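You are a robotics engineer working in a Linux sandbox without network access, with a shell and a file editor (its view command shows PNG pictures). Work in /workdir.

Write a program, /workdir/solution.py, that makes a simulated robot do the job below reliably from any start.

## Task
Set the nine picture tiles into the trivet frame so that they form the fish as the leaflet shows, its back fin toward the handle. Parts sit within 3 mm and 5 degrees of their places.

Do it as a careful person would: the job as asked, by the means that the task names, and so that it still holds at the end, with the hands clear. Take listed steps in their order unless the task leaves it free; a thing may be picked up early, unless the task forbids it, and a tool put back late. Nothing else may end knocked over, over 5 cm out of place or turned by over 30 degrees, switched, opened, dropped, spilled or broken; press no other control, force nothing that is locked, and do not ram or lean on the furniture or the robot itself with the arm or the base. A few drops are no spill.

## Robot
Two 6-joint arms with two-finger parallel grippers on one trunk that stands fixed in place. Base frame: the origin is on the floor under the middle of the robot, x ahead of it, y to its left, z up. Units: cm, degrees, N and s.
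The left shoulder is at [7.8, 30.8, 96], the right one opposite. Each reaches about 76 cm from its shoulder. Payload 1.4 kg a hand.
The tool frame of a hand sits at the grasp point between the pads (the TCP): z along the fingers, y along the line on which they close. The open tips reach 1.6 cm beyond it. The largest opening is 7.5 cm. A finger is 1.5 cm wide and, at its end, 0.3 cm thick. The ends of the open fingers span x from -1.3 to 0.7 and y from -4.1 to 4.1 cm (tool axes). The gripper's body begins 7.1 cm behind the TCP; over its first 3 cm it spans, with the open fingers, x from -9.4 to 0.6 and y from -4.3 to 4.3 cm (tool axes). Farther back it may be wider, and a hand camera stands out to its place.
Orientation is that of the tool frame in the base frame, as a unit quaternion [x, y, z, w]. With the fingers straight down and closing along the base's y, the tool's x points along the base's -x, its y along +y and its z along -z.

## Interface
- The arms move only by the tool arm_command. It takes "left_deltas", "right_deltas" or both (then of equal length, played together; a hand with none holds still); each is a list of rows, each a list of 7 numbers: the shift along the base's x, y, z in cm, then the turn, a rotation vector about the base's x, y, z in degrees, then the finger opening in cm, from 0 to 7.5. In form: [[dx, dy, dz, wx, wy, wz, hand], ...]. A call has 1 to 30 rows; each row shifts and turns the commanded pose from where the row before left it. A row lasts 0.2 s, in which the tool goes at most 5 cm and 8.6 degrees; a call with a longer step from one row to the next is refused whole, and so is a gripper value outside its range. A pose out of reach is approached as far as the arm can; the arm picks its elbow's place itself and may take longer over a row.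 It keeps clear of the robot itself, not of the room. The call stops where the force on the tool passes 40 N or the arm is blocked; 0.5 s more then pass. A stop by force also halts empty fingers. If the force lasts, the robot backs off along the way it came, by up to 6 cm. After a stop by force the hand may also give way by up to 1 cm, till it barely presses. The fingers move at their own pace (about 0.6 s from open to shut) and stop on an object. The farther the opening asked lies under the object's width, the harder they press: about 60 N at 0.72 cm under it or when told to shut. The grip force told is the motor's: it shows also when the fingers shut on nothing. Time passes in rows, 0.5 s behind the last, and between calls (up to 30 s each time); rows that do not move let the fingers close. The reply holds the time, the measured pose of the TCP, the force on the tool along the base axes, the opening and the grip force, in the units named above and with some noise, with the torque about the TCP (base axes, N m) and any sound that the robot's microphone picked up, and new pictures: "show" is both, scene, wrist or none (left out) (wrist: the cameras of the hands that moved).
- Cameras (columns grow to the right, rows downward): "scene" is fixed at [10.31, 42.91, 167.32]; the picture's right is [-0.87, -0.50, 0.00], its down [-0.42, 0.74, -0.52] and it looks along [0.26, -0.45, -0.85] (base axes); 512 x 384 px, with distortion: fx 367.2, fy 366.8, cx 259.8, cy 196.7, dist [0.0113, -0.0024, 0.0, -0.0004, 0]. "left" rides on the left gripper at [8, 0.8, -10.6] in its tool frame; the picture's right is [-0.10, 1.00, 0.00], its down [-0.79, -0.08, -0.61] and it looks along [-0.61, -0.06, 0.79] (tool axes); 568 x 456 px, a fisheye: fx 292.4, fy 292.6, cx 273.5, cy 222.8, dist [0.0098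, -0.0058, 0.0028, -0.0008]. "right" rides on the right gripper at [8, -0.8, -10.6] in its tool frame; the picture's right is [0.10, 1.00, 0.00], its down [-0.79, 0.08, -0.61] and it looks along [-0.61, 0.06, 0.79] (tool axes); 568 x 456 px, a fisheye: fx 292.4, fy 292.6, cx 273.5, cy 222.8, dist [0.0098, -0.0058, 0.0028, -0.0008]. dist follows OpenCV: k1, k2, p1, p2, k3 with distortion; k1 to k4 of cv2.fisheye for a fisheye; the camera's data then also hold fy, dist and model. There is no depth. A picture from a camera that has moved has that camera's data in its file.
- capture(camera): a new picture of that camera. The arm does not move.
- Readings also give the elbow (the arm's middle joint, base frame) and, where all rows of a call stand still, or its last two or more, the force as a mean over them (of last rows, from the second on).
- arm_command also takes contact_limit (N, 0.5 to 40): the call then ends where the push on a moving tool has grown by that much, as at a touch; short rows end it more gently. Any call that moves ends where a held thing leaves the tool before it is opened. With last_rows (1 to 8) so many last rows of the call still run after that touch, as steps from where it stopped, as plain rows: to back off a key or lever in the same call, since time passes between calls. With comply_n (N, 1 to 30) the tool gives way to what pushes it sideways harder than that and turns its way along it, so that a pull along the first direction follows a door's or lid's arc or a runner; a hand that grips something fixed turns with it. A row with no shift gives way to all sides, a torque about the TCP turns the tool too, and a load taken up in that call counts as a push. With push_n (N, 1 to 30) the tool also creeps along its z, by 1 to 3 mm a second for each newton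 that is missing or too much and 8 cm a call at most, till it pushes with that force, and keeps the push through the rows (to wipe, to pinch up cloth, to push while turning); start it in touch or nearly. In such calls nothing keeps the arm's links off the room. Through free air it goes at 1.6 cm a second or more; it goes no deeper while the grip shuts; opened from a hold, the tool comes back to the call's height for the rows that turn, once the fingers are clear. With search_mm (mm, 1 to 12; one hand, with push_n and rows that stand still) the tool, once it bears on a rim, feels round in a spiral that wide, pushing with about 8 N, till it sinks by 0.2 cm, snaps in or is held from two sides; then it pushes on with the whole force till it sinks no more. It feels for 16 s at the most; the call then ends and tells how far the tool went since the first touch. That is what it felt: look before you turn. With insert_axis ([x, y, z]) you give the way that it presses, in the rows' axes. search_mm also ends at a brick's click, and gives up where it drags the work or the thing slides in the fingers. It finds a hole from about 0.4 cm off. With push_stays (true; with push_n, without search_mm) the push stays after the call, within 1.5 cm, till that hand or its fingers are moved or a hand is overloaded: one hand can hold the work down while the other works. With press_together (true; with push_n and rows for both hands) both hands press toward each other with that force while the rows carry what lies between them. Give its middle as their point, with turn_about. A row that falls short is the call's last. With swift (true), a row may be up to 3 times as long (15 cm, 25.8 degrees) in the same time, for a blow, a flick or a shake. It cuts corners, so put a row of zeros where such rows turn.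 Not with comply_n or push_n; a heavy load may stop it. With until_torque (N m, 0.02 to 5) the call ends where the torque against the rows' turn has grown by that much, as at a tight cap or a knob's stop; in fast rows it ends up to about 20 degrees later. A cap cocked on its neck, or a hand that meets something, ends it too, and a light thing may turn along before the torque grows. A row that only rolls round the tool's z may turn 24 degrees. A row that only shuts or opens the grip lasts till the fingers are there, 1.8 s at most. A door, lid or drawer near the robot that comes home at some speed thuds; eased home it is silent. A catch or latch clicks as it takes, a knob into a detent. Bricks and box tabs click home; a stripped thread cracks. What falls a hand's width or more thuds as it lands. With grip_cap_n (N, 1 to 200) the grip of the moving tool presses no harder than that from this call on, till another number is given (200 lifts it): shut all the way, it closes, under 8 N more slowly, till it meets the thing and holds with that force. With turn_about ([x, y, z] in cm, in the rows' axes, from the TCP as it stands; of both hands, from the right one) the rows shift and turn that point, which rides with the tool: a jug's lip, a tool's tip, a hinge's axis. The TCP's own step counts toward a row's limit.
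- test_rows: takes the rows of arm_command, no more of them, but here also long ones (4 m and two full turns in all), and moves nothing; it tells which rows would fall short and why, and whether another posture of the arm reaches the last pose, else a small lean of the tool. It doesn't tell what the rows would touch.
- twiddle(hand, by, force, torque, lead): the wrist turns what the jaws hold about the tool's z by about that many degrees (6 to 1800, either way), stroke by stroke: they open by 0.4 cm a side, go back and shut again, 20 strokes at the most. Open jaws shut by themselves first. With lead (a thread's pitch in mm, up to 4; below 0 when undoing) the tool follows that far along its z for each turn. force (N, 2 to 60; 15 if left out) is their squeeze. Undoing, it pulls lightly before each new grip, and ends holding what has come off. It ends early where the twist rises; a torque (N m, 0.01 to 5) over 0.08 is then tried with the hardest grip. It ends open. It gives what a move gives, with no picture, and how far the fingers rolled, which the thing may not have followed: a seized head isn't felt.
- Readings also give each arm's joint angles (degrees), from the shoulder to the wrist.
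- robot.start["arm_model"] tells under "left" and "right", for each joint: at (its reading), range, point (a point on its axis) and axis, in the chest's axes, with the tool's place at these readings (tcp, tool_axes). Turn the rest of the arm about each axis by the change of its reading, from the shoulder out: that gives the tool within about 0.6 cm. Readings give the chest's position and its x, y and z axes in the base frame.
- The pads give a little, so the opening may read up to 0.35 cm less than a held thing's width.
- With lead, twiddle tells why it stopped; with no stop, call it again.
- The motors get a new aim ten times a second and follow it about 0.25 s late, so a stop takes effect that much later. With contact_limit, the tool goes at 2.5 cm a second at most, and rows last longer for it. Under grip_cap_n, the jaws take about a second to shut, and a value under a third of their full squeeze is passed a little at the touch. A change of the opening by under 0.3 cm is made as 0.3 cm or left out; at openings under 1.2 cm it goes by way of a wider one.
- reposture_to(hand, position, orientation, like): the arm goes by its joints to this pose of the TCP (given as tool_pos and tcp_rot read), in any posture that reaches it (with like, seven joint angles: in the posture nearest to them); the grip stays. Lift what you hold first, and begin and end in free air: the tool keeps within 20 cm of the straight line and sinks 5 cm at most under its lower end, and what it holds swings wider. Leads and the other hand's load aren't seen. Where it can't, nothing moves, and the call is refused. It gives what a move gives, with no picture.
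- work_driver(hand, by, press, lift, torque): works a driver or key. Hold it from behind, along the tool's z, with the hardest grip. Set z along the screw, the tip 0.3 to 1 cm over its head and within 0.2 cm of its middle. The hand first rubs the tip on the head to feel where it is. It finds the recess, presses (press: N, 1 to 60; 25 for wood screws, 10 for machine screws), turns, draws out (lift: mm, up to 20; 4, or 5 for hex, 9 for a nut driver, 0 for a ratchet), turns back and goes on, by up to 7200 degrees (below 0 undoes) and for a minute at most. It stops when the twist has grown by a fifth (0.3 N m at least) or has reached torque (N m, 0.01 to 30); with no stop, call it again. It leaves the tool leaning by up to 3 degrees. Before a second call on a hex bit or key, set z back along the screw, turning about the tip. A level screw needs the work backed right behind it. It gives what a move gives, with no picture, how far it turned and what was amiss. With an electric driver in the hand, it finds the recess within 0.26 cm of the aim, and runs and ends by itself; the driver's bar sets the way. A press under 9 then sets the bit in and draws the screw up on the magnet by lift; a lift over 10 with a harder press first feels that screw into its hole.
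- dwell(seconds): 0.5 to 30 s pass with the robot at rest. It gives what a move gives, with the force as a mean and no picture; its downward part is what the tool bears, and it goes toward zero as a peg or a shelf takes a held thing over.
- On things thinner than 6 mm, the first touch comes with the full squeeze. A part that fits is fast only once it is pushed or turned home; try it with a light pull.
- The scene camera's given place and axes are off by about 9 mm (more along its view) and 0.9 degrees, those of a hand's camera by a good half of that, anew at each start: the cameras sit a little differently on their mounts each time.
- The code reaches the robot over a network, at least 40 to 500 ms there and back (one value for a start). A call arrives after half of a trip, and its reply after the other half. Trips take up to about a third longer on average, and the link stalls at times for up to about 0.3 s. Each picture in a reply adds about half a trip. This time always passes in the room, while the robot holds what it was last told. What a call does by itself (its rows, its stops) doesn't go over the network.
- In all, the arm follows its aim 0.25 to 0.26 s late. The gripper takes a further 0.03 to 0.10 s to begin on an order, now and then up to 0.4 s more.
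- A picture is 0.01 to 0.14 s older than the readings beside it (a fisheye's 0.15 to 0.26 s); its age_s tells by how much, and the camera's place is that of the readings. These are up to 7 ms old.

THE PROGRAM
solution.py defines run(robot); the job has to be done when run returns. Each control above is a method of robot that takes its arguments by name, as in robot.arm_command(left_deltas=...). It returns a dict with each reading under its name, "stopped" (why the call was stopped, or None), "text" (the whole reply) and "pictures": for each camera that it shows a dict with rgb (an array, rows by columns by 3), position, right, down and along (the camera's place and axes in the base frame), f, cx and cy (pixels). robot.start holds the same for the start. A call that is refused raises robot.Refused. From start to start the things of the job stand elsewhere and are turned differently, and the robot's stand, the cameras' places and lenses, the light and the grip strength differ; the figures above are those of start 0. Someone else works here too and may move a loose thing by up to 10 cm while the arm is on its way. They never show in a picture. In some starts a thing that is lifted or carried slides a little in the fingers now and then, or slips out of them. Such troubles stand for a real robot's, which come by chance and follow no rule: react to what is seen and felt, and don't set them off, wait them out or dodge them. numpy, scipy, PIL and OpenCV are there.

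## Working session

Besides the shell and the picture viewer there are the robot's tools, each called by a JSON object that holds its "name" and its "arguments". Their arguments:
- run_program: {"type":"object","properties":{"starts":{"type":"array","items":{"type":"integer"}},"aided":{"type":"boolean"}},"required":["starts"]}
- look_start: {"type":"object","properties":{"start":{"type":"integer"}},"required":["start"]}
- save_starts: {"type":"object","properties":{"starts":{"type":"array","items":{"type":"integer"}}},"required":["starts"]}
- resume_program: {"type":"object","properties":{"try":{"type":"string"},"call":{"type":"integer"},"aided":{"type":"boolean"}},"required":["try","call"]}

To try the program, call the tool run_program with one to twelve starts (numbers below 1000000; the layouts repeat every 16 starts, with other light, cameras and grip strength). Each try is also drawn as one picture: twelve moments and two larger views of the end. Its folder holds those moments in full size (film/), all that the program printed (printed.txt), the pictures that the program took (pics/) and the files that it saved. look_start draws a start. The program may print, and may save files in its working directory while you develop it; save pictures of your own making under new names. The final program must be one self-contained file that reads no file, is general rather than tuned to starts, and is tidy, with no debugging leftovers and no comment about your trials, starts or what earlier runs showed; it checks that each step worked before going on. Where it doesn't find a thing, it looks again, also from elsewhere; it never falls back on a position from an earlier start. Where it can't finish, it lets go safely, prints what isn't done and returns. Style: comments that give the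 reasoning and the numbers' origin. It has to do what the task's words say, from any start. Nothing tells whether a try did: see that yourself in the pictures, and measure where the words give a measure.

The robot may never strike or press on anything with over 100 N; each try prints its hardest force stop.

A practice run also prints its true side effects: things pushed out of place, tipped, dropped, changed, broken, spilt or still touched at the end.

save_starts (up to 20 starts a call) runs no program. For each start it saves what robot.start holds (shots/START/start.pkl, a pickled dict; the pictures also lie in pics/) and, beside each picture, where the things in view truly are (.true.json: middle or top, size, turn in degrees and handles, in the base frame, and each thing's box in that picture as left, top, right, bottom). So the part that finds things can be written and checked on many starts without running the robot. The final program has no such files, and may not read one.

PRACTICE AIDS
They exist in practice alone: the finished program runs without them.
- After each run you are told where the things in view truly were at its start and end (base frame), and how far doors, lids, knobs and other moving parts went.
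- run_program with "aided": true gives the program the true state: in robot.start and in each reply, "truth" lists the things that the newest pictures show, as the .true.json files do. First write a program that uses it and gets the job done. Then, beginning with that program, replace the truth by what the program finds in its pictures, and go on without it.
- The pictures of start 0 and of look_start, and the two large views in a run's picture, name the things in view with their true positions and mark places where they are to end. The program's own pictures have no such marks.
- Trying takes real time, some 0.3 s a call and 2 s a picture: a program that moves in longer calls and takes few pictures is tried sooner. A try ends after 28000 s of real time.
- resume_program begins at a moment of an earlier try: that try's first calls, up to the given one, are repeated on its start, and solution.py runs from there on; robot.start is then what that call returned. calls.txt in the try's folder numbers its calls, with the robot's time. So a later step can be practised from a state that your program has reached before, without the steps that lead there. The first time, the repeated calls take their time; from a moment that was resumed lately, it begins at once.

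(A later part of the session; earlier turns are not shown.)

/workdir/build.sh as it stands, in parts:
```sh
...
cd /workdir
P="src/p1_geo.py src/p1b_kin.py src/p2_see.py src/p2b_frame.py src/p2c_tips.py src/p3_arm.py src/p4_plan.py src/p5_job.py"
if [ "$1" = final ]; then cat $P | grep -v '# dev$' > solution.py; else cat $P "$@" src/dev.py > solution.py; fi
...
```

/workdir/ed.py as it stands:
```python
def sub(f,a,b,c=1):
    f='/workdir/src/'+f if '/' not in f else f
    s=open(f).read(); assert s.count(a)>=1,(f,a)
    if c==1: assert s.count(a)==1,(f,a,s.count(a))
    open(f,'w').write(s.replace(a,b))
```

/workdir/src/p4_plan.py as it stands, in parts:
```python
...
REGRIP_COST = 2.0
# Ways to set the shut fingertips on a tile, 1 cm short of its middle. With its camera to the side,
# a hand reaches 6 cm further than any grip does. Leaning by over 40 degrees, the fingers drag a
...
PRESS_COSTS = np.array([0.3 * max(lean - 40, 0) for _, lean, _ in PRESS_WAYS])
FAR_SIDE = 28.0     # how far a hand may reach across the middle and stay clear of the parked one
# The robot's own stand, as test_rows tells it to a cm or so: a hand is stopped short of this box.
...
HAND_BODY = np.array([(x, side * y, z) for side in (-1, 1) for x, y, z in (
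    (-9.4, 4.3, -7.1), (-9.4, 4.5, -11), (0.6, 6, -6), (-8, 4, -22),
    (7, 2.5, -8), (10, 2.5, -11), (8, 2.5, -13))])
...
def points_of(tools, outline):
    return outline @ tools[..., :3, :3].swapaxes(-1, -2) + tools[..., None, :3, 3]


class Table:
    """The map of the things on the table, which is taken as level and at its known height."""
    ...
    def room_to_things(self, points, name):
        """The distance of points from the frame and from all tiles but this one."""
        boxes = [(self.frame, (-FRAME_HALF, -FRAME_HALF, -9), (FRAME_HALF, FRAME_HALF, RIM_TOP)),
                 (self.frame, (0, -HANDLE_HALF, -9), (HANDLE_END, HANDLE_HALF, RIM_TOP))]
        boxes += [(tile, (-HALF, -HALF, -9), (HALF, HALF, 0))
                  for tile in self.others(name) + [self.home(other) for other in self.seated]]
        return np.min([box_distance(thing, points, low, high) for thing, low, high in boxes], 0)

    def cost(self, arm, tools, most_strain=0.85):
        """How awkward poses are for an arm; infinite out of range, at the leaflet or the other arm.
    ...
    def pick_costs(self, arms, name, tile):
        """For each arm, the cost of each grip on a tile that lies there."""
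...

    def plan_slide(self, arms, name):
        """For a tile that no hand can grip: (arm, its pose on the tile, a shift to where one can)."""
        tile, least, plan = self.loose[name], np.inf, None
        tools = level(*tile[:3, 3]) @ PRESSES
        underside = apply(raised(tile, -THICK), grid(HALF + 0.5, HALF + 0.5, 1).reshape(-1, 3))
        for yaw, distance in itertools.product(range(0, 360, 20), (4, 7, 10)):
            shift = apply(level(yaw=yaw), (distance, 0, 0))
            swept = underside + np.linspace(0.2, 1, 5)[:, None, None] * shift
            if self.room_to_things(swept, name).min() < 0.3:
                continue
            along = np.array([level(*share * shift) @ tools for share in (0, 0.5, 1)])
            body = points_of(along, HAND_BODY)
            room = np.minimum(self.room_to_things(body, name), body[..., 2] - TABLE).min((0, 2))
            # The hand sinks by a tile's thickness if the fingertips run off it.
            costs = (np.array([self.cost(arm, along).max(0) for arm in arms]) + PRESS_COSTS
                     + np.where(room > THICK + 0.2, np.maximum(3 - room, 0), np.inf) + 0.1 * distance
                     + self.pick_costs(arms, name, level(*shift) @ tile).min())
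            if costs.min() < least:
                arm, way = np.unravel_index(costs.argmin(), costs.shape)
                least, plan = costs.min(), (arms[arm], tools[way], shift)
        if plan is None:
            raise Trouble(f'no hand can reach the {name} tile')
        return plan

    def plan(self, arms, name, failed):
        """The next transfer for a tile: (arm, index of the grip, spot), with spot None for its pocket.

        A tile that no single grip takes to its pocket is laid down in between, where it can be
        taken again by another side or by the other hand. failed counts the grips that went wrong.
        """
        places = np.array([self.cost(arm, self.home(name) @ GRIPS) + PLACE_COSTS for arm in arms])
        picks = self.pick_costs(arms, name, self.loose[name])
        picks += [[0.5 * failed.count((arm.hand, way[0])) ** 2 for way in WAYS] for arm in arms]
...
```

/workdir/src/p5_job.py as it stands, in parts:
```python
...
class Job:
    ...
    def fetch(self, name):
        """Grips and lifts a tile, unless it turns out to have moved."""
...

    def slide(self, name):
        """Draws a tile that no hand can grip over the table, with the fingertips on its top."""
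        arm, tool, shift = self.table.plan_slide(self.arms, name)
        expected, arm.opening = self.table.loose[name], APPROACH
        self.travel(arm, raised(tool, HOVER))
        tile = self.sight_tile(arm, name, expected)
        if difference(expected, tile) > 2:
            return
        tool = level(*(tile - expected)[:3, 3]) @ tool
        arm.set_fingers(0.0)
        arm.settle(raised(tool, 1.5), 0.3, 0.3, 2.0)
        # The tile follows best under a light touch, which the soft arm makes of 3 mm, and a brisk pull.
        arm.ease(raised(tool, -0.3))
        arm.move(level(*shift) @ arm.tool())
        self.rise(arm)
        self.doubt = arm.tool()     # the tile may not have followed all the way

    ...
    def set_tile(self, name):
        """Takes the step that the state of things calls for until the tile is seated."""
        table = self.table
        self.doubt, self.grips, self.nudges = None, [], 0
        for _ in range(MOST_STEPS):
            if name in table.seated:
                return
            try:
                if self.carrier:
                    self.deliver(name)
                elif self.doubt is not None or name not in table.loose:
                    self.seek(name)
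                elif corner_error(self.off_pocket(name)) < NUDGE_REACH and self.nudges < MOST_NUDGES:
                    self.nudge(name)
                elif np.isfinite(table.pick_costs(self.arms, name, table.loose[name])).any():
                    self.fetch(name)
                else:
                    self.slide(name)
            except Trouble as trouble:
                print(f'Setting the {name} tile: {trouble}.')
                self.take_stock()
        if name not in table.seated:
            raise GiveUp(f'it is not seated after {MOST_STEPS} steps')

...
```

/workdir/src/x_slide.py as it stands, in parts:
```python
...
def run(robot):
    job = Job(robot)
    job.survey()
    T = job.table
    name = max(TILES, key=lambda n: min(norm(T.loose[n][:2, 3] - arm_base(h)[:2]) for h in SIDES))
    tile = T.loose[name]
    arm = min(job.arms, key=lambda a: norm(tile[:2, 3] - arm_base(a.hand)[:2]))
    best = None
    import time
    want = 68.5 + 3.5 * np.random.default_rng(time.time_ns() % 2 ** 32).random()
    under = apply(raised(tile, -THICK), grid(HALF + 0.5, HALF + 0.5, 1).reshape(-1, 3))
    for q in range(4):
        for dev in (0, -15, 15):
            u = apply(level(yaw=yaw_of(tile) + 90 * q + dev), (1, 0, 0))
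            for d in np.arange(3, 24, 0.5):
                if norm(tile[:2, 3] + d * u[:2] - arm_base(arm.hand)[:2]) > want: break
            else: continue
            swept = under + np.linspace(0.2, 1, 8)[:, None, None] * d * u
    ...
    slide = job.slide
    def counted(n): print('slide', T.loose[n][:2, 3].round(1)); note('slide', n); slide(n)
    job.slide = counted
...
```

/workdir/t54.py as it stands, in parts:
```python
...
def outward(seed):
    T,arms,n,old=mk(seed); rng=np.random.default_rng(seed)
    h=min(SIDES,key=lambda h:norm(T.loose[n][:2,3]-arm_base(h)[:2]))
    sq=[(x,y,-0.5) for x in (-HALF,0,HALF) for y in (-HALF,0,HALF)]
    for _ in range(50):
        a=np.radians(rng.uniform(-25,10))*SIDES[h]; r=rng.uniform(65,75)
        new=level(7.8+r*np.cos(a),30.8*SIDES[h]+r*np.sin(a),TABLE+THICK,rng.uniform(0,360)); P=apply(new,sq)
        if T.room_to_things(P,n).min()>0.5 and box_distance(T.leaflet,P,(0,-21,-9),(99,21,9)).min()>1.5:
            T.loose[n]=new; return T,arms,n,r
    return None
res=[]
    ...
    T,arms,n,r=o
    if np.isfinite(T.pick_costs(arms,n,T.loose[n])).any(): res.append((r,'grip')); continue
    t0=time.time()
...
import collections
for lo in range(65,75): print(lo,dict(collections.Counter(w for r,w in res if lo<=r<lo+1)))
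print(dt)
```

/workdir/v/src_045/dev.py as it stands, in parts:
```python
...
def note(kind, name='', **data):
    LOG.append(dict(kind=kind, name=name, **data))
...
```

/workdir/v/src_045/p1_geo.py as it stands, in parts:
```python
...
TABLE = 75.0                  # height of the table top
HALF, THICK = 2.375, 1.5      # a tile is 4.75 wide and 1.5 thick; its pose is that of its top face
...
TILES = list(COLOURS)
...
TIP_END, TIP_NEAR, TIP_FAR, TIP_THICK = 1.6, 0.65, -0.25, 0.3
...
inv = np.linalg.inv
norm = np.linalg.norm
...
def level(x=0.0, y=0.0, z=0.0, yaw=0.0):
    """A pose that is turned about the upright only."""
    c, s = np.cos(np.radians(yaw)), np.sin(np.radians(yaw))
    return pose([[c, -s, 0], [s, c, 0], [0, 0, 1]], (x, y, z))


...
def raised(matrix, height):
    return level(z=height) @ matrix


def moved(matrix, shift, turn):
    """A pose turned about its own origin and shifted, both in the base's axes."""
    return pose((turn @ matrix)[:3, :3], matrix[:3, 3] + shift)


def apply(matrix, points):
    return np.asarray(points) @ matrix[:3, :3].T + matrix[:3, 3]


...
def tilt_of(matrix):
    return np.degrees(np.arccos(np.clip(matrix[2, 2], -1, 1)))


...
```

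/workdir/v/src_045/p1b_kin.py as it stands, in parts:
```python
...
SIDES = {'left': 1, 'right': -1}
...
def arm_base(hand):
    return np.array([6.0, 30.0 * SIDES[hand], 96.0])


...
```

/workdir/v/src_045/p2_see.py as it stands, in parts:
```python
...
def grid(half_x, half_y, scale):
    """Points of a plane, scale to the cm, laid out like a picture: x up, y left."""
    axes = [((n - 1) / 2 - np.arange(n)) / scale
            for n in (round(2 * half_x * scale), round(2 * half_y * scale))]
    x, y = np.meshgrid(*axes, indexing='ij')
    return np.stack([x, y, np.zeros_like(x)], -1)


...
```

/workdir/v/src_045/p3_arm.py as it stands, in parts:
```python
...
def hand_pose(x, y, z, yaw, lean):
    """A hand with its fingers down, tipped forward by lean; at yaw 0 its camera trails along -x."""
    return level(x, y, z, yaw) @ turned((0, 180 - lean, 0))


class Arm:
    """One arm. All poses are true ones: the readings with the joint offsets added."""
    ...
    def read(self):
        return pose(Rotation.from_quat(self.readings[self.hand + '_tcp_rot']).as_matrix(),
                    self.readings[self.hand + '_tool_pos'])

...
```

```bash
cd /workdir && export OMP_NUM_THREADS=1 OPENBLAS_NUM_THREADS=1; python3 - <<'EOF'
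from ed import sub
s=open('src/p4_plan.py').read()
a=s.index('# Ways to set the shut'); b=s.index('FAR_SIDE = ')
s=s[:a]+'''# A tile that lies far out and costs this much to grip would need the arm all but straight, where
# its force readings run wild. It is first drawn nearer, with the shut fingertips on its top, 1 cm
# short of its middle. With its camera to the side, a hand reaches 5 cm further than any grip does.
# Leaning by over 40 degrees, the fingers drag the tile only part of the way.
FAR_OUT, HARD_PICK = 55.0, 2.5
PRESS_WAYS = list(itertools.product(range(-90, 91, 15), range(20, 51, 5), (-90, 90)))
PRESSES = np.array([level(yaw=yaw) @ hand_pose(-1, 0, 0, 0, lean) @ level(0, 0, -TIP_END, roll)
                    for yaw, lean, roll in PRESS_WAYS])
PRESS_COSTS = np.array([(lean / 42) ** 6 for _, lean, _ in PRESS_WAYS])
'''+s[b:]
a=s.index('    def plan_slide'); b=s.index('    def plan(self')
s=s[:a]+'''    def plan_slide(self, arms, name):
        """How to draw a tile nearer: (arm, its pose on the tile, shift); None if it is to stay."""
        tile, least, plan = self.loose[name], np.inf, None
        if (min(norm(tile[:2, 3] - arm_base(hand)[:2]) for hand in SIDES) < FAR_OUT
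                or self.pick_costs(arms, name, tile).min() < HARD_PICK):
            return None
        tools = level(*tile[:3, 3]) @ PRESSES
        underside = apply(raised(tile, -THICK), grid(HALF + 0.5, HALF + 0.5, 1).reshape(-1, 3))
        for yaw, distance in itertools.product(range(-80, 81, 20), (4, 7, 10)):
            shift = apply(level(yaw=yaw), (-distance, 0, 0))
            swept = underside + np.linspace(0.2, 1, 5)[:, None, None] * shift
            pick = self.pick_costs(arms, name, level(*shift) @ tile).min()
            if pick > HARD_PICK or self.room_to_things(swept, name).min() < 0.3:
                continue
            along = np.array([level(*share * shift) @ tools for share in (0, 0.5, 1)])
            body = points_of(along, HAND_BODY)
            # The hand sinks by a tile's thickness if the fingertips run off it.
            room = np.minimum(self.room_to_things(body, name), body[..., 2] - TABLE).min((0, 2)) - THICK
            costs = (np.array([self.cost(arm, along, 0.75).max(0) for arm in arms]) + PRESS_COSTS
                     + np.where(room > 0.2, np.maximum(1 - room, 0), np.inf) + 0.1 * distance + pick)
            if costs.min() < least:
                arm, way = np.unravel_index(costs.argmin(), costs.shape)
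                least, plan = costs.min(), (arms[arm], tools[way], shift)
        return plan

'''+s[b:]
open('src/p4_plan.py','w').write(s)
sub('p5_job.py','''    def slide(self, name):
        """Draws a tile that no hand can grip over the table, with the fingertips on its top."""
        arm, tool, shift = self.table.plan_slide(self.arms, name)
''','''    def slide(self, name, arm, tool, shift):
        """Draws a tile over the table with the fingertips on its top, unless it has moved."""
''')
sub('p5_job.py','''                elif np.isfinite(table.pick_costs(self.arms, name, table.loose[name])).any():
                    self.fetch(name)
                else:
                    self.slide(name)
''','''                elif plan := table.plan_slide(self.arms, name):
                    self.slide(name, *plan)
                else:
                    self.fetch(name)
''')
s=open('src/x_slide.py').read()
s=s.replace("def counted(n): print('slide', T.loose[n][:2, 3].round(1)); note('slide', n); slide(n)","def counted(n, *p): print('slide', T.loose[n][:2, 3].round(1), round(180 - tilt_of(p[1])), p[2].round(1)); note('slide', n); slide(n, *p)")
s=s.replace("want = 68.5 + 3.5 *","want = 68.5 + 2.5 *")
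open('src/x_slide.py','w').write(s)
s=open('t54.py').read()
s=s.replace("if np.isfinite(T.pick_costs(arms,n,T.loose[n])).any(): res.append((r,'grip')); continue","if T.plan_slide(arms,n) is None: res.append((r,'grip%d'%(T.pick_costs(arms,n,T.loose[n]).min()>2.5) if np.isfinite(T.pick_costs(arms,n,T.loose[n])).any() else 'none')); continue").replace('uniform(65,75)','uniform(58,73)').replace('range(65,75)','range(58,73)')
open('t54.py','w').write(s)
EOF
./build.sh src/x_slide.py; python3 t54.py 0 250 > /tmp/a.txt & python3 - <<'EOF'
import t49
from t49 import *
for i,L in enumerate(lay):
    f=np.array(L['frame'][:2]); frame=level(f[0]-1.8,f[1],TABLE); T=Table(frame,frame@inv(L['seen'])@L['leaflet'])
    for n in TILES: t=L['tiles'][n]; T.loose[n]=level(*t['centre'][:2],TABLE+THICK,t['yaw']+90)
    arms=[Arm(h,None,dict(start)) for h in SIDES]; o=[]
    for n in TILES:
        c=T.pick_costs(arms,n,T.loose[n]).min(); p=T.plan_slide(arms,n)
        if c>1.2: o.append((n,round(float(c),1),p and (round(180-tilt_of(p[1])),p[2].round(1))))
        del T.loose[n]; T.seated.append(n)
    print(i,o)
EOF
wait; cat /tmp/a.txt
```

```text
1766 solution.py
0 [('blue', 2.3, None)]
1 []
2 [('yellow', 1.3, None)]
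3 []
4 [('blue', 3.2, None)]
5 []
6 []
7 []
8 []
9 []
10 []
11 []
12 []
13 [('yellow', 1.3, None)]
14 []
15 []
58 {'grip0': 12}
59 {'slide': 5, 'grip0': 12}
60 {'grip0': 6, 'slide': 3}
61 {'grip0': 10, 'slide': 2}
62 {'slide': 10, 'grip0': 7}
63 {'grip0': 7, 'none': 1, 'slide': 4}
64 {'slide': 10, 'grip0': 9}
65 {'slide': 21, 'grip0': 2, 'none': 2}
66 {'slide': 16}
67 {'slide': 14}
68 {'slide': 18, 'none': 2}
69 {'none': 3, 'slide': 14}
70 {'slide': 15, 'none': 4}
71 {'slide': 7, 'none': 10}
72 {'none': 13}
0.2801668643951416
```

```bash
cd /workdir && ls && ls src v | head -100 && cat build.sh && cat src/x_slide.py && wc -l src/*.py
```

```text
__pycache__
an1.py
an2.py
an3.py
an4.py
an5.py
an6.py
brief.py
build.sh
data.py
ed.py
exp1.py
exp_base.py
geo.py
kin.py
lag.py
layouts.pkl
lib.py
m2.py
m3.py
montage.py
pics
rl.py
runs
shots
show.py
solution.py
src
start0
t0.py
t1.py
t10.py
t11.py
t12.py
t13.py
t14.py
t2.py
t20.py
t21.py
t22.py
t23.py
t24.py
t25.py
t26.py
t27.py
t28.py
t29.py
t3.py
t30.py
t31.py
t32.py
t33.py
t34.py
t35.py
t36.py
t37.py
t38.py
t39.py
t4.py
t40.py
t41.py
t42.py
t43.py
t44.py
t45.py
t46.py
t47.py
t48.py
t49.py
t5.py
t50.py
t51.py
t52.py
t53.py
t54.py
t55.py
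t56.py
t57.py
t6.py
t7.py
t8.py
t9.py
v
src:
dev.py
p1_geo.py
p1b_kin.py
p2_see.py
p2b_frame.py
p2c_tips.py
p3_arm.py
p4_plan.py
p5_job.py
x_drop.py
x_drop2.py
x_faults.py
x_frame.py
x_fric.py
x_offset.py
x_slide.py

v:
S.pkl
a.png
b.png
cal.pkl
det0.pkl
det8.pkl
final_028.py
final_040.py
final_045.py
fr.pkl
frames.pkl
m_left0.png
m_left1.png
m_right0.png
m_right1.png
m_scene0.png
m_scene1.png
o1.txt
o2.txt
obs1.pkl
p1.txt
p2.txt
p2_photometric.py
scale.npy
side.pkl
src_014
src_015
src_017
src_019
src_021
src_023
src_024
src_026
src_039
src_045
tables.pkl
tiles.pkl
#!/bin/bash
# dev build by default; "final" strips the dev lines; extra files are appended before the logger
cd /workdir
P="src/p1_geo.py src/p1b_kin.py src/p2_see.py src/p2b_frame.py src/p2c_tips.py src/p3_arm.py src/p4_plan.py src/p5_job.py"
if [ "$1" = final ]; then cat $P | grep -v '# dev$' > solution.py; else cat $P "$@" src/dev.py > solution.py; fi
python -m py_compile solution.py && wc -l solution.py


# dev: the farthest tile is shoved out of the grips' reach first; then the job, up to that tile
_real_run = run
def run(robot):
    job = Job(robot)
    job.survey()
    T = job.table
    name = max(TILES, key=lambda n: min(norm(T.loose[n][:2, 3] - arm_base(h)[:2]) for h in SIDES))
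    tile = T.loose[name]
    arm = min(job.arms, key=lambda a: norm(tile[:2, 3] - arm_base(a.hand)[:2]))
    best = None
    import time
    want = 68.5 + 2.5 * np.random.default_rng(time.time_ns() % 2 ** 32).random()
    under = apply(raised(tile, -THICK), grid(HALF + 0.5, HALF + 0.5, 1).reshape(-1, 3))
    for q in range(4):
        for dev in (0, -15, 15):
            u = apply(level(yaw=yaw_of(tile) + 90 * q + dev), (1, 0, 0))
            for d in np.arange(3, 24, 0.5):
                if norm(tile[:2, 3] + d * u[:2] - arm_base(arm.hand)[:2]) > want: break
            else: continue
            swept = under + np.linspace(0.2, 1, 8)[:, None, None] * d * u
            if T.room_to_things(swept, name).min() < 0.3 or box_distance(T.leaflet, swept, (0, -21, -9), (99, 21, 9)).min() < 1.0: continue
            tools = level(*(tile[:3, 3] - 3.2 * u - (0, 0, 0.4))) @ PRESSES
            along = np.array([level(*s * (d + 1.2) * u) @ tools for s in (0, 0.5, 1)])
            body = points_of(along, HAND_BODY)
            room = np.minimum(T.room_to_things(body, name), body[..., 2] - TABLE).min((0, 2))
            c = T.cost(arm, along).max(0) + np.where(room > 1.0, 0, np.inf) + 0.1 * d + abs(dev) / 15 + 3 * (1 - tools[:, :2, 2] @ u[:2])
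            if np.isfinite(c.min()) and (best is None or c.min() < best[0]): best = c.min(), tools[c.argmin()], (d + 1.2) * u
    if best:
        _, tool, shift = best
        try:
            arm.opening = APPROACH; job.travel(arm, raised(tool, HOVER)); seen = job.sight_tile(arm, name, tile)
            tool = level(*(seen - tile)[:3, 3]) @ tool; arm.opening = 0.0
            arm.settle(raised(tool, 1.5), 0.3, 0.3, 2); arm.settle(tool, 0.3, 0.15, 2); arm.ease(level(*shift) @ tool); arm.ease(level(*-shift / norm(shift)) @ arm.tool()); job.rise(arm)
        except Trouble as t: print('prelude', t)
        job.clear_hands()
    arm.opening = WIDE_OPEN; arm.set_fingers(WIDE_OPEN)
    for a in job.arms: a.offsets = np.zeros(6)
    second = Job(robot); second.readings.update({k: v for k, v in job.readings.items() if k != 'pictures'})
    for a, b in zip(second.arms, job.arms): a.aim = b.aim
    job = second; job.survey(); T = job.table
    p = T.loose.get(name)
    print(name, 'now', p is not None and (p[:2, 3].round(1), round(norm(p[:2, 3] - (7.8, 30.8 * SIDES[arm.hand])), 1), np.isfinite(T.pick_costs(job.arms, name, p)).sum()))
    slide = job.slide
    def counted(n, *p): print('slide', T.loose[n][:2, 3].round(1), round(180 - tilt_of(p[1])), p[2].round(1)); note('slide', n); slide(n, *p)
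    job.slide = counted
    try: job.set_tile(name)
    except GiveUp as t: print('gave up', t)
    job.clear_hands(); print('seated', T.seated)
   22 src/dev.py
  149 src/p1_geo.py
   81 src/p1b_kin.py
  327 src/p2_see.py
  136 src/p2b_frame.py
   68 src/p2c_tips.py
  143 src/p3_arm.py
  229 src/p4_plan.py
  561 src/p5_job.py
   13 src/x_drop.py
   18 src/x_drop2.py
   24 src/x_faults.py
    9 src/x_frame.py
   39 src/x_fric.py
   14 src/x_offset.py
   50 src/x_slide.py
 1883 total
```

```bash
cd /workdir && cat src/p5_job.py
```

```text
# -------------------------------------------------------------------------------- the job
# Poses (x, y, z, yaw, lean) of the left hand, mirrored for the right. From a round of lookouts
# the two cameras see the table in front of the robot from three angles each.
ROUNDS_OF_LOOKOUTS = [[(27, 27, 98, 0, 0), (39, 26, 98, 0, 25), (38, 14, 97, -22, 32)],
                      [(33, 14, 100, -30, 10), (40, 30, 101, -35, 25), (30, 20, 96, 10, 25)]]
PARKED = (21, 47, 97, 20, 0)       # beside the table, out of the other arm's way
# Searched to 16 cm all round, these points cover what the arms can reach.
SEARCH_POINTS = [(x, y) for y in (-20, 20, 0, -38, 38) for x in (54, 34)]
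NUDGE_REACH = 2.0       # a tile that is further off its pocket is picked up again
MOST_NUDGES, MOST_STEPS = 5, 30     # for one tile; a plain one takes two steps, fetch and deliver
CARRYING = TABLE + THICK + HOVER    # the height of a carried tile's top


def mirrored(hand, x, y, z, yaw, lean):
    return hand_pose(x, y * SIDES[hand], z, yaw * SIDES[hand], lean)


def difference(first, second):
    """How far two poses are apart, in cm; five degrees count as one."""
    change = to_vector(inv(first) @ second)
    return max(norm(change[:3]), norm(change[3:]) / 5)


def corner_error(offset):
    """How far a tile's worst corner is from its place along the pocket's sides."""
    return abs(offset[:2, 3]).max() + HALF * np.radians(abs(yaw_of(offset)))


def sits(offset, eye):
    """Whether a tile is down in its pocket; offset and the camera's place are in the pocket's axes.

    One that has caught on a rib tilts by 6 degrees, or lies 0.5 cm too high and as far to the side.
    From 16 cm, the tilt is seen to 2 degrees and the depth to 0.3 cm, and worse from further off.
    So the place is judged by where the corners show in the plane that the tile should lie in.
    """
    places = np.array([(x, y, 0) for x in (-HALF, HALF) for y in (-HALF, HALF)])
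    corners = apply(offset, places)
    in_plane = eye + (corners - eye) * eye[2] / (eye[2] - corners[:, 2:])
    sits.dbg = corners[:, 2].max(), abs(in_plane - places).max(), norm(eye)  # dev
    return (tilt_of(offset) < 0.22 * norm(eye) and offset[2, 3] < 0.024 * norm(eye)
            and abs(in_plane - places).max() < 0.33)


def overhang(offset):
    """The side on which a tile's underside sticks out of its pocket most.

    Returns a pose at the pocket's edge, x outward, where a push would bring the tile in, and
    how far out it is.
    """
    turns = [level(yaw=yaw) for yaw in range(0, 360, 90)]
    corners = [(HALF, HALF, -THICK), (HALF, -HALF, -THICK)]
    out = np.array([apply(inv(turn) @ offset @ turn, corners)[:, 0] - HALF for turn in turns])
    side = out.max(1).argmax()
    left, right = out[side]
    # A push toward the corner that is further out also turns the tile straight.
    return turns[side] @ level(HALF, 0.7 * HALF * (left - right) / (abs(left) + abs(right))), out.max()


class Job:
    def __init__(self, robot):
        self.readings = dict(robot.start)
        self.arms = [Arm(hand, robot, self.readings) for hand in SIDES]
        self.table = None
        self.working = None     # the arm that is not parked
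        self.carrier = None     # the arm that holds a tile
        self.held = None        # that tile's pose in the tool's axes
        self.spot = None        # where it is to be laid down; None for its pocket
        self.doubt = None       # a place round which things are not as the map has them
        self.grips = []         # the grips (hand, side) that have been tried on the present tile
        self.deliveries = 0     # how often it has been brought to its pocket in the present grip
        self.nudges = 0         # how often it has been nudged since

    # ---- looking over the table
    def calibrate(self, shots):
        """Sets each arm's camera mount and joint offsets; returns the frame's pose, if it is seen.

        shots holds each arm's pictures, each with the tool's pose as read.
        """
        sightings, first, handle = [], None, np.zeros(4)
        for arm in self.arms:
            mount = find_mount([View(*shot, arm.mount) for shot in shots[arm]], arm.mount)
            if mount is None:
                return None
            arm.mount = mount
            for picture, read in shots[arm]:
                view = View(picture, read, mount).beside_hand()
                fits = (fit_frame(view, guess, *UNCALIBRATED)
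                        for guess in guess_frame(view, level(45, 0, TABLE), 25, 35))
                frame, covariance = next(filter(None, fits), (None, None))
                if frame is not None:
                    # All sightings are turned like the first; then they vote on the handle's side.
                    first = frame if first is None else first
                    quarters = level(yaw=90 * round(yaw_of(inv(frame) @ first) / 90))
                    turn = np.kron(np.eye(2), quarters[:3, :3])
                    handle += handle_side(view, frame @ quarters)
                    sightings.append((arm.hand, read, inv(read) @ frame @ quarters,
                                      turn.T @ covariance @ turn))
        hands = [hand for hand, *_ in sightings]
        if min(map(hands.count, SIDES)) < 2 or handle.max() < 0.5:
            return None
        offsets, frame = fit_joint_offsets(sightings, first)
        for arm in self.arms:
            arm.offsets = offsets[arm.hand]
        note('calibrated', offsets=offsets, mounts={a.hand: a.mount for a in self.arms}, frame=frame)  # dev
        return frame @ level(yaw=90 * handle.argmax())

    def look_out(self):
        """Starts the map with the frame and the leaflet; returns the pictures, hands alternating."""
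        shots = {arm: [] for arm in self.arms}
        for arm in self.arms:
            arm.move(mirrored(arm.hand, *PARKED))
        for lookouts in ROUNDS_OF_LOOKOUTS:
            for arm in self.arms:
                for place in lookouts:
                    with contextlib.suppress(Trouble):      # a picture from short of it serves as well
                        arm.move(mirrored(arm.hand, *place))
                    shots[arm].append((arm.picture(), arm.read()))
                arm.move(mirrored(arm.hand, *PARKED))
            if (frame := self.calibrate(shots)) is None:
                continue
            views = [[View(picture, shifted_joints(arm.hand, read, arm.offsets), arm.mount)
                      for picture, read in shots[arm]] for arm in self.arms]
            self.table = Table(frame, find_leaflet(views, frame))
            if self.table.leaflet is not None:
                break
        if self.table is None:
            raise GiveUp('the frame is not in sight')
        return [view for pair in zip(*views) for view in pair]

    def survey(self):
        """Finds the frame, the leaflet, the tiles and room to lay a tile down."""
        views = self.look_out()
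        for name in TILES:
            found = []
            for view in views[2:] + views[:2]:      # the middle lookouts show the most
                plane = level(self.table.frame[0, 3] + 4, view.camera[1, 3], TABLE + THICK)
                found.append(best_tile(view, name, guess_tiles(view, name, plane, 28, 32),
                                       slack=(0.5, 2.0), reaches=(4, 3, 2, 2)))
                if found[-1][1] > SURE_MATCH:
                    break
            tile, _ = max(found, key=lambda fit: fit[1])
            note('search', name, match=_, tile=tile)  # dev
            if tile is not None:
                self.table.loose[name] = level(*tile[:2, 3], TABLE + THICK, yaw_of(tile))
        self.table.find_spots(views)
        note('table', spots=self.table.spots, leaflet=self.table.leaflet)  # dev
        # A tile that isn't on the map would be in the way unawares.
        for name in TILES:
            if name not in self.table.loose:
                with contextlib.suppress(Trouble, GiveUp):      # it is sought again in its turn
                    self.seek(name)

    def views_round(self, points):
        """Pictures of these points, each from two sides, taken as they are asked for."""
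        for point in points:
            for arm, tool in self.table.viewpoints(self.arms, point):
                self.travel(arm, tool)
                yield arm.look(), point

    def sight_frame(self, view, expected, tiles):
        """The frame's pose in a picture, which also goes on the map, or None.

        tiles are those that are not on the map; they may hide parts of it.
        """
        hiding = list(self.table.loose.values()) + tiles
        frame = find_frame(view, expected, self.table.seated, hiding)
        note('frame', fit=frame, expected=expected, others=hiding, seated=list(self.table.seated), agree=fit_frame.dbg[2].sum(), found=fit_frame.dbg[1].sum())  # dev
        if frame is not None:
            self.table.frame = level(*frame[:2, 3], TABLE, yaw_of(frame))
        return frame

    def enter(self, view, name, tile):
        """Puts a loose tile on the map; returns its pose in the picture, levelled if it lies level.

        An arm's idea of height is up to 1 cm off. So on the map the height is the table's or,
        for a tile that lies on the frame, is taken from the frame.
        """
        table = self.table
        table.loose.pop(name, None)
        # The tilt is seen to 5 degrees at worst. Leaning on the rim or on a tile makes 13 or more.
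        flat = tilt_of(tile) < 9 and tile[2, 3] < TABLE + THICK + 1.3
        if flat and table.off_centre(tile) > FRAME_HALF + 1.5:
            table.loose[name] = level(*tile[:2, 3], TABLE + THICK, yaw_of(tile))
            return levelled(tile)
        frame = self.sight_frame(view, table.frame, [tile])
        mapped = tile if frame is None else table.frame @ inv(frame) @ tile
        lowest = TABLE + (SEATED_TOP if table.off_centre(mapped) < RIM_INSIDE else THICK)
        mapped = raised(mapped, max(lowest - mapped[2, 3], 0))
        if tilt_of(mapped) > 4:
            table.loose[name] = mapped
            return tile
        table.loose[name] = levelled(mapped)
        return levelled(tile)

    def seek(self, name):
        """Looks about until a tile is found, and the frame too where it should be in sight.

        The likeliest places come first. The other tiles that turn up are entered as well.
        """
        table = self.table
        likely = [self.doubt, table.loose.pop(name, None), table.frame]
        self.doubt = None
        points = [place[:2, 3] for place in likely if place is not None] + SEARCH_POINTS
        for view, point in self.views_round(points):
            far_from_frame = norm(table.frame[:2, 3] - point) > 2 * FRAME_HALF
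            frame_known = far_from_frame or self.sight_frame(view, table.frame, []) is not None
            for other in self.missing():
                # One that has slipped may lie on the frame, a little higher.
                for height in (THICK, SEATED_TOP + 0.5) if other == name else (THICK,):
                    tile = find_tile(view, other, level(*point, TABLE + height), 16)
                    if tile is not None:
                        self.enter(view, other, tile)
                        break
            if name in table.loose and frame_known:
                return
        raise GiveUp(f'the {name} tile is not to be found')

    # ---- moving about
    def rise(self, arm):
        """Straight up to carrying height."""
        height = CARRYING - DEPTH - points_of(arm.tool(), FINGERTIPS)[:, 2].min()
        if height > 0.5:
            arm.move(raised(arm.tool(), height))

    def travel(self, arm, target):
        """Takes a hand across the table, at carrying height or above, with the other one parked."""
        if self.working not in (None, arm):
            self.park()
        self.working = arm
        self.rise(arm)
        arm.follow(self.table.route(arm, arm.tool(), target))

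    def park(self):
        if self.working:
            self.travel(self.working, mirrored(self.working.hand, *PARKED))
        self.working = None

    # ---- one tile
    def sight_tile(self, arm, name, expected):
        """A loose tile's pose as this arm sees it from near."""
        view = arm.look()
        tile = find_tile(view, name, expected)
        if tile is None:
            raise Trouble(f'the {name} tile is not where it was')
        return self.enter(view, name, tile)

    def fetch(self, name):
        """Grips and lifts a tile, unless it turns out to have moved."""
        table = self.table
        arm, way, self.spot = table.plan(self.arms, name, self.grips)
        self.grips.append((arm.hand, WAYS[way][0]))     # it counts even if the hand doesn't get there
        note('plan', name, hand=arm.hand, way=WAYS[way], spot=self.spot)  # dev
        expected, arm.opening = table.loose[name], APPROACH
        grip = table.grips_on(expected)[way]
        self.travel(arm, raised(expected @ grip, HOVER))
        tile = self.sight_tile(arm, name, expected)
        if difference(expected, tile) > 2:      # more than the two arms' maps differ by
            return
        # The fingers go down beside the tile only once a look from just above it agrees.
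        for height, across, upright in ((DEPTH + 1.0, 0.3, 0.4), (0, 0.2, 0.1)):
            for _ in range(3):
                arm.settle(raised(tile @ grip, height), across, upright, 1.5)
                expected, tile = tile, self.sight_tile(arm, name, tile)
                if difference(expected, tile) > 1:
                    return
                miss = (raised(tile @ grip, height) - arm.tool())[:3, 3]
                if norm(miss[:2]) < across + 0.2 and abs(miss[2]) < upright + 0.08:
                    break
        held = inv(arm.tool()) @ tile
        self.deliveries = self.nudges = 0
        arm.set_fingers(SQUEEZE)
        note('gripped', name, miss=to_vector(inv(tile @ grip) @ arm.tool()), opening=arm.gap())  # dev
        self.carrier, self.held = arm, level(y=-held[1, 3]) @ held      # the fingers centre it
        del table.loose[name]
        if arm.holds():
            self.rise(arm)
        if not arm.holds():
            raise Trouble(f'the {name} tile is not in the fingers')

    def slide(self, name, arm, tool, shift):
        """Draws a tile over the table with the fingertips on its top, unless it has moved."""
        expected, arm.opening = self.table.loose[name], APPROACH
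        self.travel(arm, raised(tool, HOVER))
        tile = self.sight_tile(arm, name, expected)
        if difference(expected, tile) > 2:
            return
        tool = level(*(tile - expected)[:3, 3]) @ tool
        arm.set_fingers(0.0)
        arm.settle(raised(tool, 1.5), 0.3, 0.3, 2.0)
        # The tile follows best under a light touch, which the soft arm makes of 3 mm, and a brisk pull.
        arm.ease(raised(tool, -0.3))
        arm.move(level(*shift) @ arm.tool())
        self.rise(arm)
        self.doubt = arm.tool()     # the tile may not have followed all the way

    def sight_load(self, name):
        """Finds the held tile, which may have slid, in a new picture; returns the picture."""
        arm = self.carrier
        view, tool = arm.look(), arm.tool()
        tile = find_tile(view, name, tool @ self.held, 3) if arm.holds() else None
        if tile is None:
            raise Trouble(f'the {name} tile does not show in the fingers')
        self.held = inv(tool) @ tile
        return view

    def seek_frame(self, name):
        """Looks for the frame from higher up, past the held tile."""
        arm, expected = self.carrier, self.table.frame
        for _, tool in self.table.viewpoints([arm], expected[:2, 3]):
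            self.travel(arm, tool)
            if self.sight_frame(self.sight_load(name), expected, [arm.tool() @ self.held]) is not None:
                return

    def let_go(self, opening):
        arm, self.carrier = self.carrier, None
        arm.set_fingers(opening)
        self.rise(arm)

    def lay_down(self, name, spot):
        """Puts the held tile on the table. The arm is soft: some millimetres too deep are a touch."""
        arm, table = self.carrier, self.table
        try:
            self.travel(arm, raised(spot, HOVER) @ inv(self.held))
            arm.ease(spot @ inv(self.held))
        except Trouble:
            if self.carrier.holds():
                table.spots = table.spots[norm(table.spots - spot[:3, 3], axis=1) > HALF]
            raise
        arm.relax()
        table.loose[name] = spot
        self.let_go(APPROACH)

    def drop_height(self, name):
        """How low the held tile can go over its pocket and stay 0.2 cm above the ribs.

        The fingertips, whose ends are known less well, stay 0.5 cm above the rim or the seated
        tiles: else they would shove the frame as they open.
        """
        tips = apply(inv(self.held), FINGERTIPS)
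        beside = [inv(pocket(name)) @ pocket(other) for other in self.table.seated]
        over_tile = any(abs(apply(inv(tile), tips)[:, :2]).max(1).min() < HALF + 0.3 for tile in beside)
        below_tips = 0 if over_tile else RIM_TOP - SEATED_TOP
        return max(below_tips + 0.5 - tips[:, 2].min(), RIB_TOP - FLOOR + 0.2)

    def insert(self, name):
        """Lines the held tile up just over its pocket and lets it drop in."""
        arm, frame = self.carrier, self.table.frame

        def over_pocket(height):
            return frame @ raised(pocket(name), height) @ inv(self.held)

        def measure():
            view = self.sight_load(name)
            seen = self.sight_frame(view, frame, [arm.tool() @ self.held])
            if seen is None:
                self.seek_frame(name)
            if seen is None or difference(frame, seen) > 2:
                raise Trouble('the frame is not where it was')
            return seen

        self.travel(arm, over_pocket(CARRYING - TABLE - SEATED_TOP))
        frame = measure()
        if not np.isfinite(self.table.cost(arm, over_pocket(1), 1.0)):
            raise Trouble(f'the {name} tile cannot be brought to its pocket as it is held')
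        # It comes into line while it is still above the seated tiles.
        arm.settle(over_pocket(THICK + 0.6), 0.15, 0.4, 1.2)
        frame = measure()
        # The ribs' roofs lead in a tile that is up to 0.3 cm off, and measuring and letting go
        # add about 0.1 cm. The joints stick and slip, so each try is allowed a little more.
        for tolerance in (0.11, 0.12, 0.13, 0.15, 0.17, 0.2):
            height = self.drop_height(name)
            arm.settle(over_pocket(height), 0.06, 0.12, 0.7, 6)
            frame = measure()
            offset = inv(frame @ pocket(name)) @ arm.tool() @ self.held
            note('over', name, offset=to_vector(offset), height=height)  # dev
            in_line = corner_error(offset) < tolerance and tilt_of(offset) < 3
            if in_line and -0.15 < offset[2, 3] - height < 0.25:
                self.let_go(RELEASE)
                self.check_seat(arm.look(), name)
                return
        raise Trouble(f'the {name} tile does not come into line with its pocket')

    def deliver(self, name):
        """Takes the held tile where it was planned to go.

        If it can't get there as it is held, or after three tries at its pocket, it is laid down
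        to be gripped anew.
        """
        arm, table = self.carrier, self.table
        target = table.home(name) if self.spot is None else self.spot
        self.deliveries += 1
        if (self.deliveries > (3 if self.spot is None else 1)
                or not np.isfinite(table.cost(arm, target @ inv(self.held), 0.95))):
            self.lay_down(name, table.nearest_spot(arm, name, self.held))
        elif self.spot is None:
            self.insert(name)
        else:
            self.lay_down(name, self.spot)
            self.grips.pop()        # this one served

    def check_seat(self, view, name):
        """Enters a tile as seated if the picture shows it down in its pocket, else as loose.

        Returns the pocket's pose as seen.
        """
        table = self.table
        if name in table.seated:
            table.seated.remove(name)
        table.loose.pop(name, None)
        tile = find_tile(view, name, table.home(name), 5)
        if tile is None:
            raise Trouble(f'the {name} tile does not show in the frame')
        frame = self.sight_frame(view, table.frame, [tile])
        if frame is None:
            raise Trouble('the frame is not where it was')
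        home = frame @ pocket(name)
        if sits(inv(home) @ tile, apply(inv(home), view.camera[:3, 3])):
            table.seated.append(name)
        else:
            table.loose[name] = table.home(name) @ inv(home) @ tile
        note('placed', name, offset=to_vector(inv(home) @ tile), sits=name in table.seated, why=np.array(sits.dbg))  # dev
        return home

    def off_pocket(self, name):
        return inv(self.table.home(name)) @ self.table.loose[name]

    def nudge(self, name):
        """Pushes a tile that has caught on a rib or on the rim into its pocket, from the side."""
        table = self.table
        # The hand has to reach the pocket's middle, to look, and the spot beside the tile.
        hands = np.array([hand_pose(0, 0, 0, yaw, lean) @ FROM_TIP for yaw, lean, _ in WAYS])
        stops = [level(), level(*overhang(self.off_pocket(name))[0][:3, 3] * 1.6)]
        costs = [sum(table.cost(arm, table.home(name) @ stop @ hands) for stop in stops) + PLACE_COSTS
                 for arm in self.arms]
        arm, way = np.unravel_index(np.argmin(costs), np.shape(costs))
        self.nudges += 1
        if not np.isfinite(costs[arm][way]):
            return
        arm, hand = self.arms[arm], hands[way]
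        arm.opening = APPROACH
        self.travel(arm, raised(table.home(name) @ hand, CARRYING - TABLE - SEATED_TOP))
        home = self.check_seat(arm.look(), name)
        if name in table.seated or corner_error(self.off_pocket(name)) > NUDGE_REACH:
            return
        edge, out = overhang(self.off_pocket(name))
        front = apply(inv(level(yaw=yaw_of(edge))) @ hand, SHUT_TIPS)[:, 0].min()
        note('nudge', name, hand=arm.hand, way=WAYS[way], edge=edge, out=out, front=front)  # dev

        def tips_at(distance, height):
            return home @ level(*apply(edge, (distance - front, 0, height))) @ hand

        # The tips go down to just under the level of the seated tiles. If they land on one,
        # they must only rest on it: friction holds back a soft arm that presses.
        arm.opening = 0.0
        arm.move(tips_at(out + 0.8, 2.5))
        arm.settle(tips_at(out + 0.8, 1.0), 0.2, 0.3, 2.0)
        arm.ease(tips_at(out + 0.8, -0.3))
        arm.relax()
        height = (arm.tool() - tips_at(out + 0.8, 0))[2, 3] + 0.05
        # Each try pushes a little further; the pocket stops the tile and the arm gives way.
        for distance in (out + 0.2, -0.15 * self.nudges):
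            arm.settle(tips_at(distance, height), 0.1, 0.2, 3.0, 4)
        arm.move(tips_at(0.2, 2.5))
        arm.opening = APPROACH
        arm.move(raised(home @ hand, CARRYING - TABLE - SEATED_TOP))
        self.check_seat(arm.look(), name)

    def take_stock(self):
        """After trouble: notes where to look, and whether the tile is still in the fingers."""
        arm = self.working
        if self.carrier and not self.carrier.holds():
            arm, self.carrier = self.carrier, None
            arm.set_fingers(RELEASE)
        if arm:
            self.doubt = arm.tool()

    def set_tile(self, name):
        """Takes the step that the state of things calls for until the tile is seated."""
        table = self.table
        self.doubt, self.grips, self.nudges = None, [], 0
        for _ in range(MOST_STEPS):
            if name in table.seated:
                return
            try:
                if self.carrier:
                    self.deliver(name)
                elif self.doubt is not None or name not in table.loose:
                    self.seek(name)
                elif corner_error(self.off_pocket(name)) < NUDGE_REACH and self.nudges < MOST_NUDGES:
                    self.nudge(name)
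                elif plan := table.plan_slide(self.arms, name):
                    self.slide(name, *plan)
                else:
                    self.fetch(name)
            except Trouble as trouble:
                print(f'Setting the {name} tile: {trouble}.')
                self.take_stock()
        if name not in table.seated:
            raise GiveUp(f'it is not seated after {MOST_STEPS} steps')

    def missing(self):
        return [name for name in TILES if self.table is None or name not in self.table.seated]

    def inspect(self):
        """Looks at the whole fish; a tile that doesn't show in its pocket is seated no more."""
        unconfirmed = list(self.table.seated)
        with contextlib.suppress(Trouble):
            for view, _ in self.views_round([self.table.frame[:2, 3]]):
                for name in unconfirmed:
                    with contextlib.suppress(Trouble):
                        self.check_seat(view, name)
                if not (unconfirmed := [name for name in unconfirmed if name not in self.table.seated]):
                    return

    def put_away(self, name):
        """Lays the tile down if it is still held. With nowhere to go, it is let go where it is."""
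        for _ in range(5):
            try:
                if self.carrier:
                    self.lay_down(name, self.table.nearest_spot(self.carrier, name, self.held))
                return
            except Trouble as trouble:
                print(f'Laying the {name} tile down: {trouble}.')
                self.take_stock()
        if self.carrier:
            with contextlib.suppress(Trouble):
                self.carrier.ease(raised(self.carrier.tool(), -HOVER))
            self.let_go(APPROACH)

    def set_missing(self):
        """Sets the tiles in the leaflet's order. One that fails doesn't hold up the others."""
        for name in self.missing():
            try:
                self.set_tile(name)
            except GiveUp as trouble:
                print(f'Leaving the {name} tile: {trouble}.')
                self.put_away(name)

    def clear_hands(self):
        """Takes the hands away from the work."""
        for _ in range(3):
            try:
                return self.park()
            except Trouble as trouble:
                print(f'Clearing the hands: {trouble}.')


def run(robot):
    job = Job(robot)
    try:
        job.survey()
        job.set_missing()
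        job.inspect()
        job.set_missing()
    except (Trouble, GiveUp) as trouble:
        print(f'Giving up: {trouble}.')
    job.clear_hands()
    if job.missing():
        print(f'Not set in the frame: {", ".join(job.missing())}.')
    else:
        print('All nine tiles are seated.')
```

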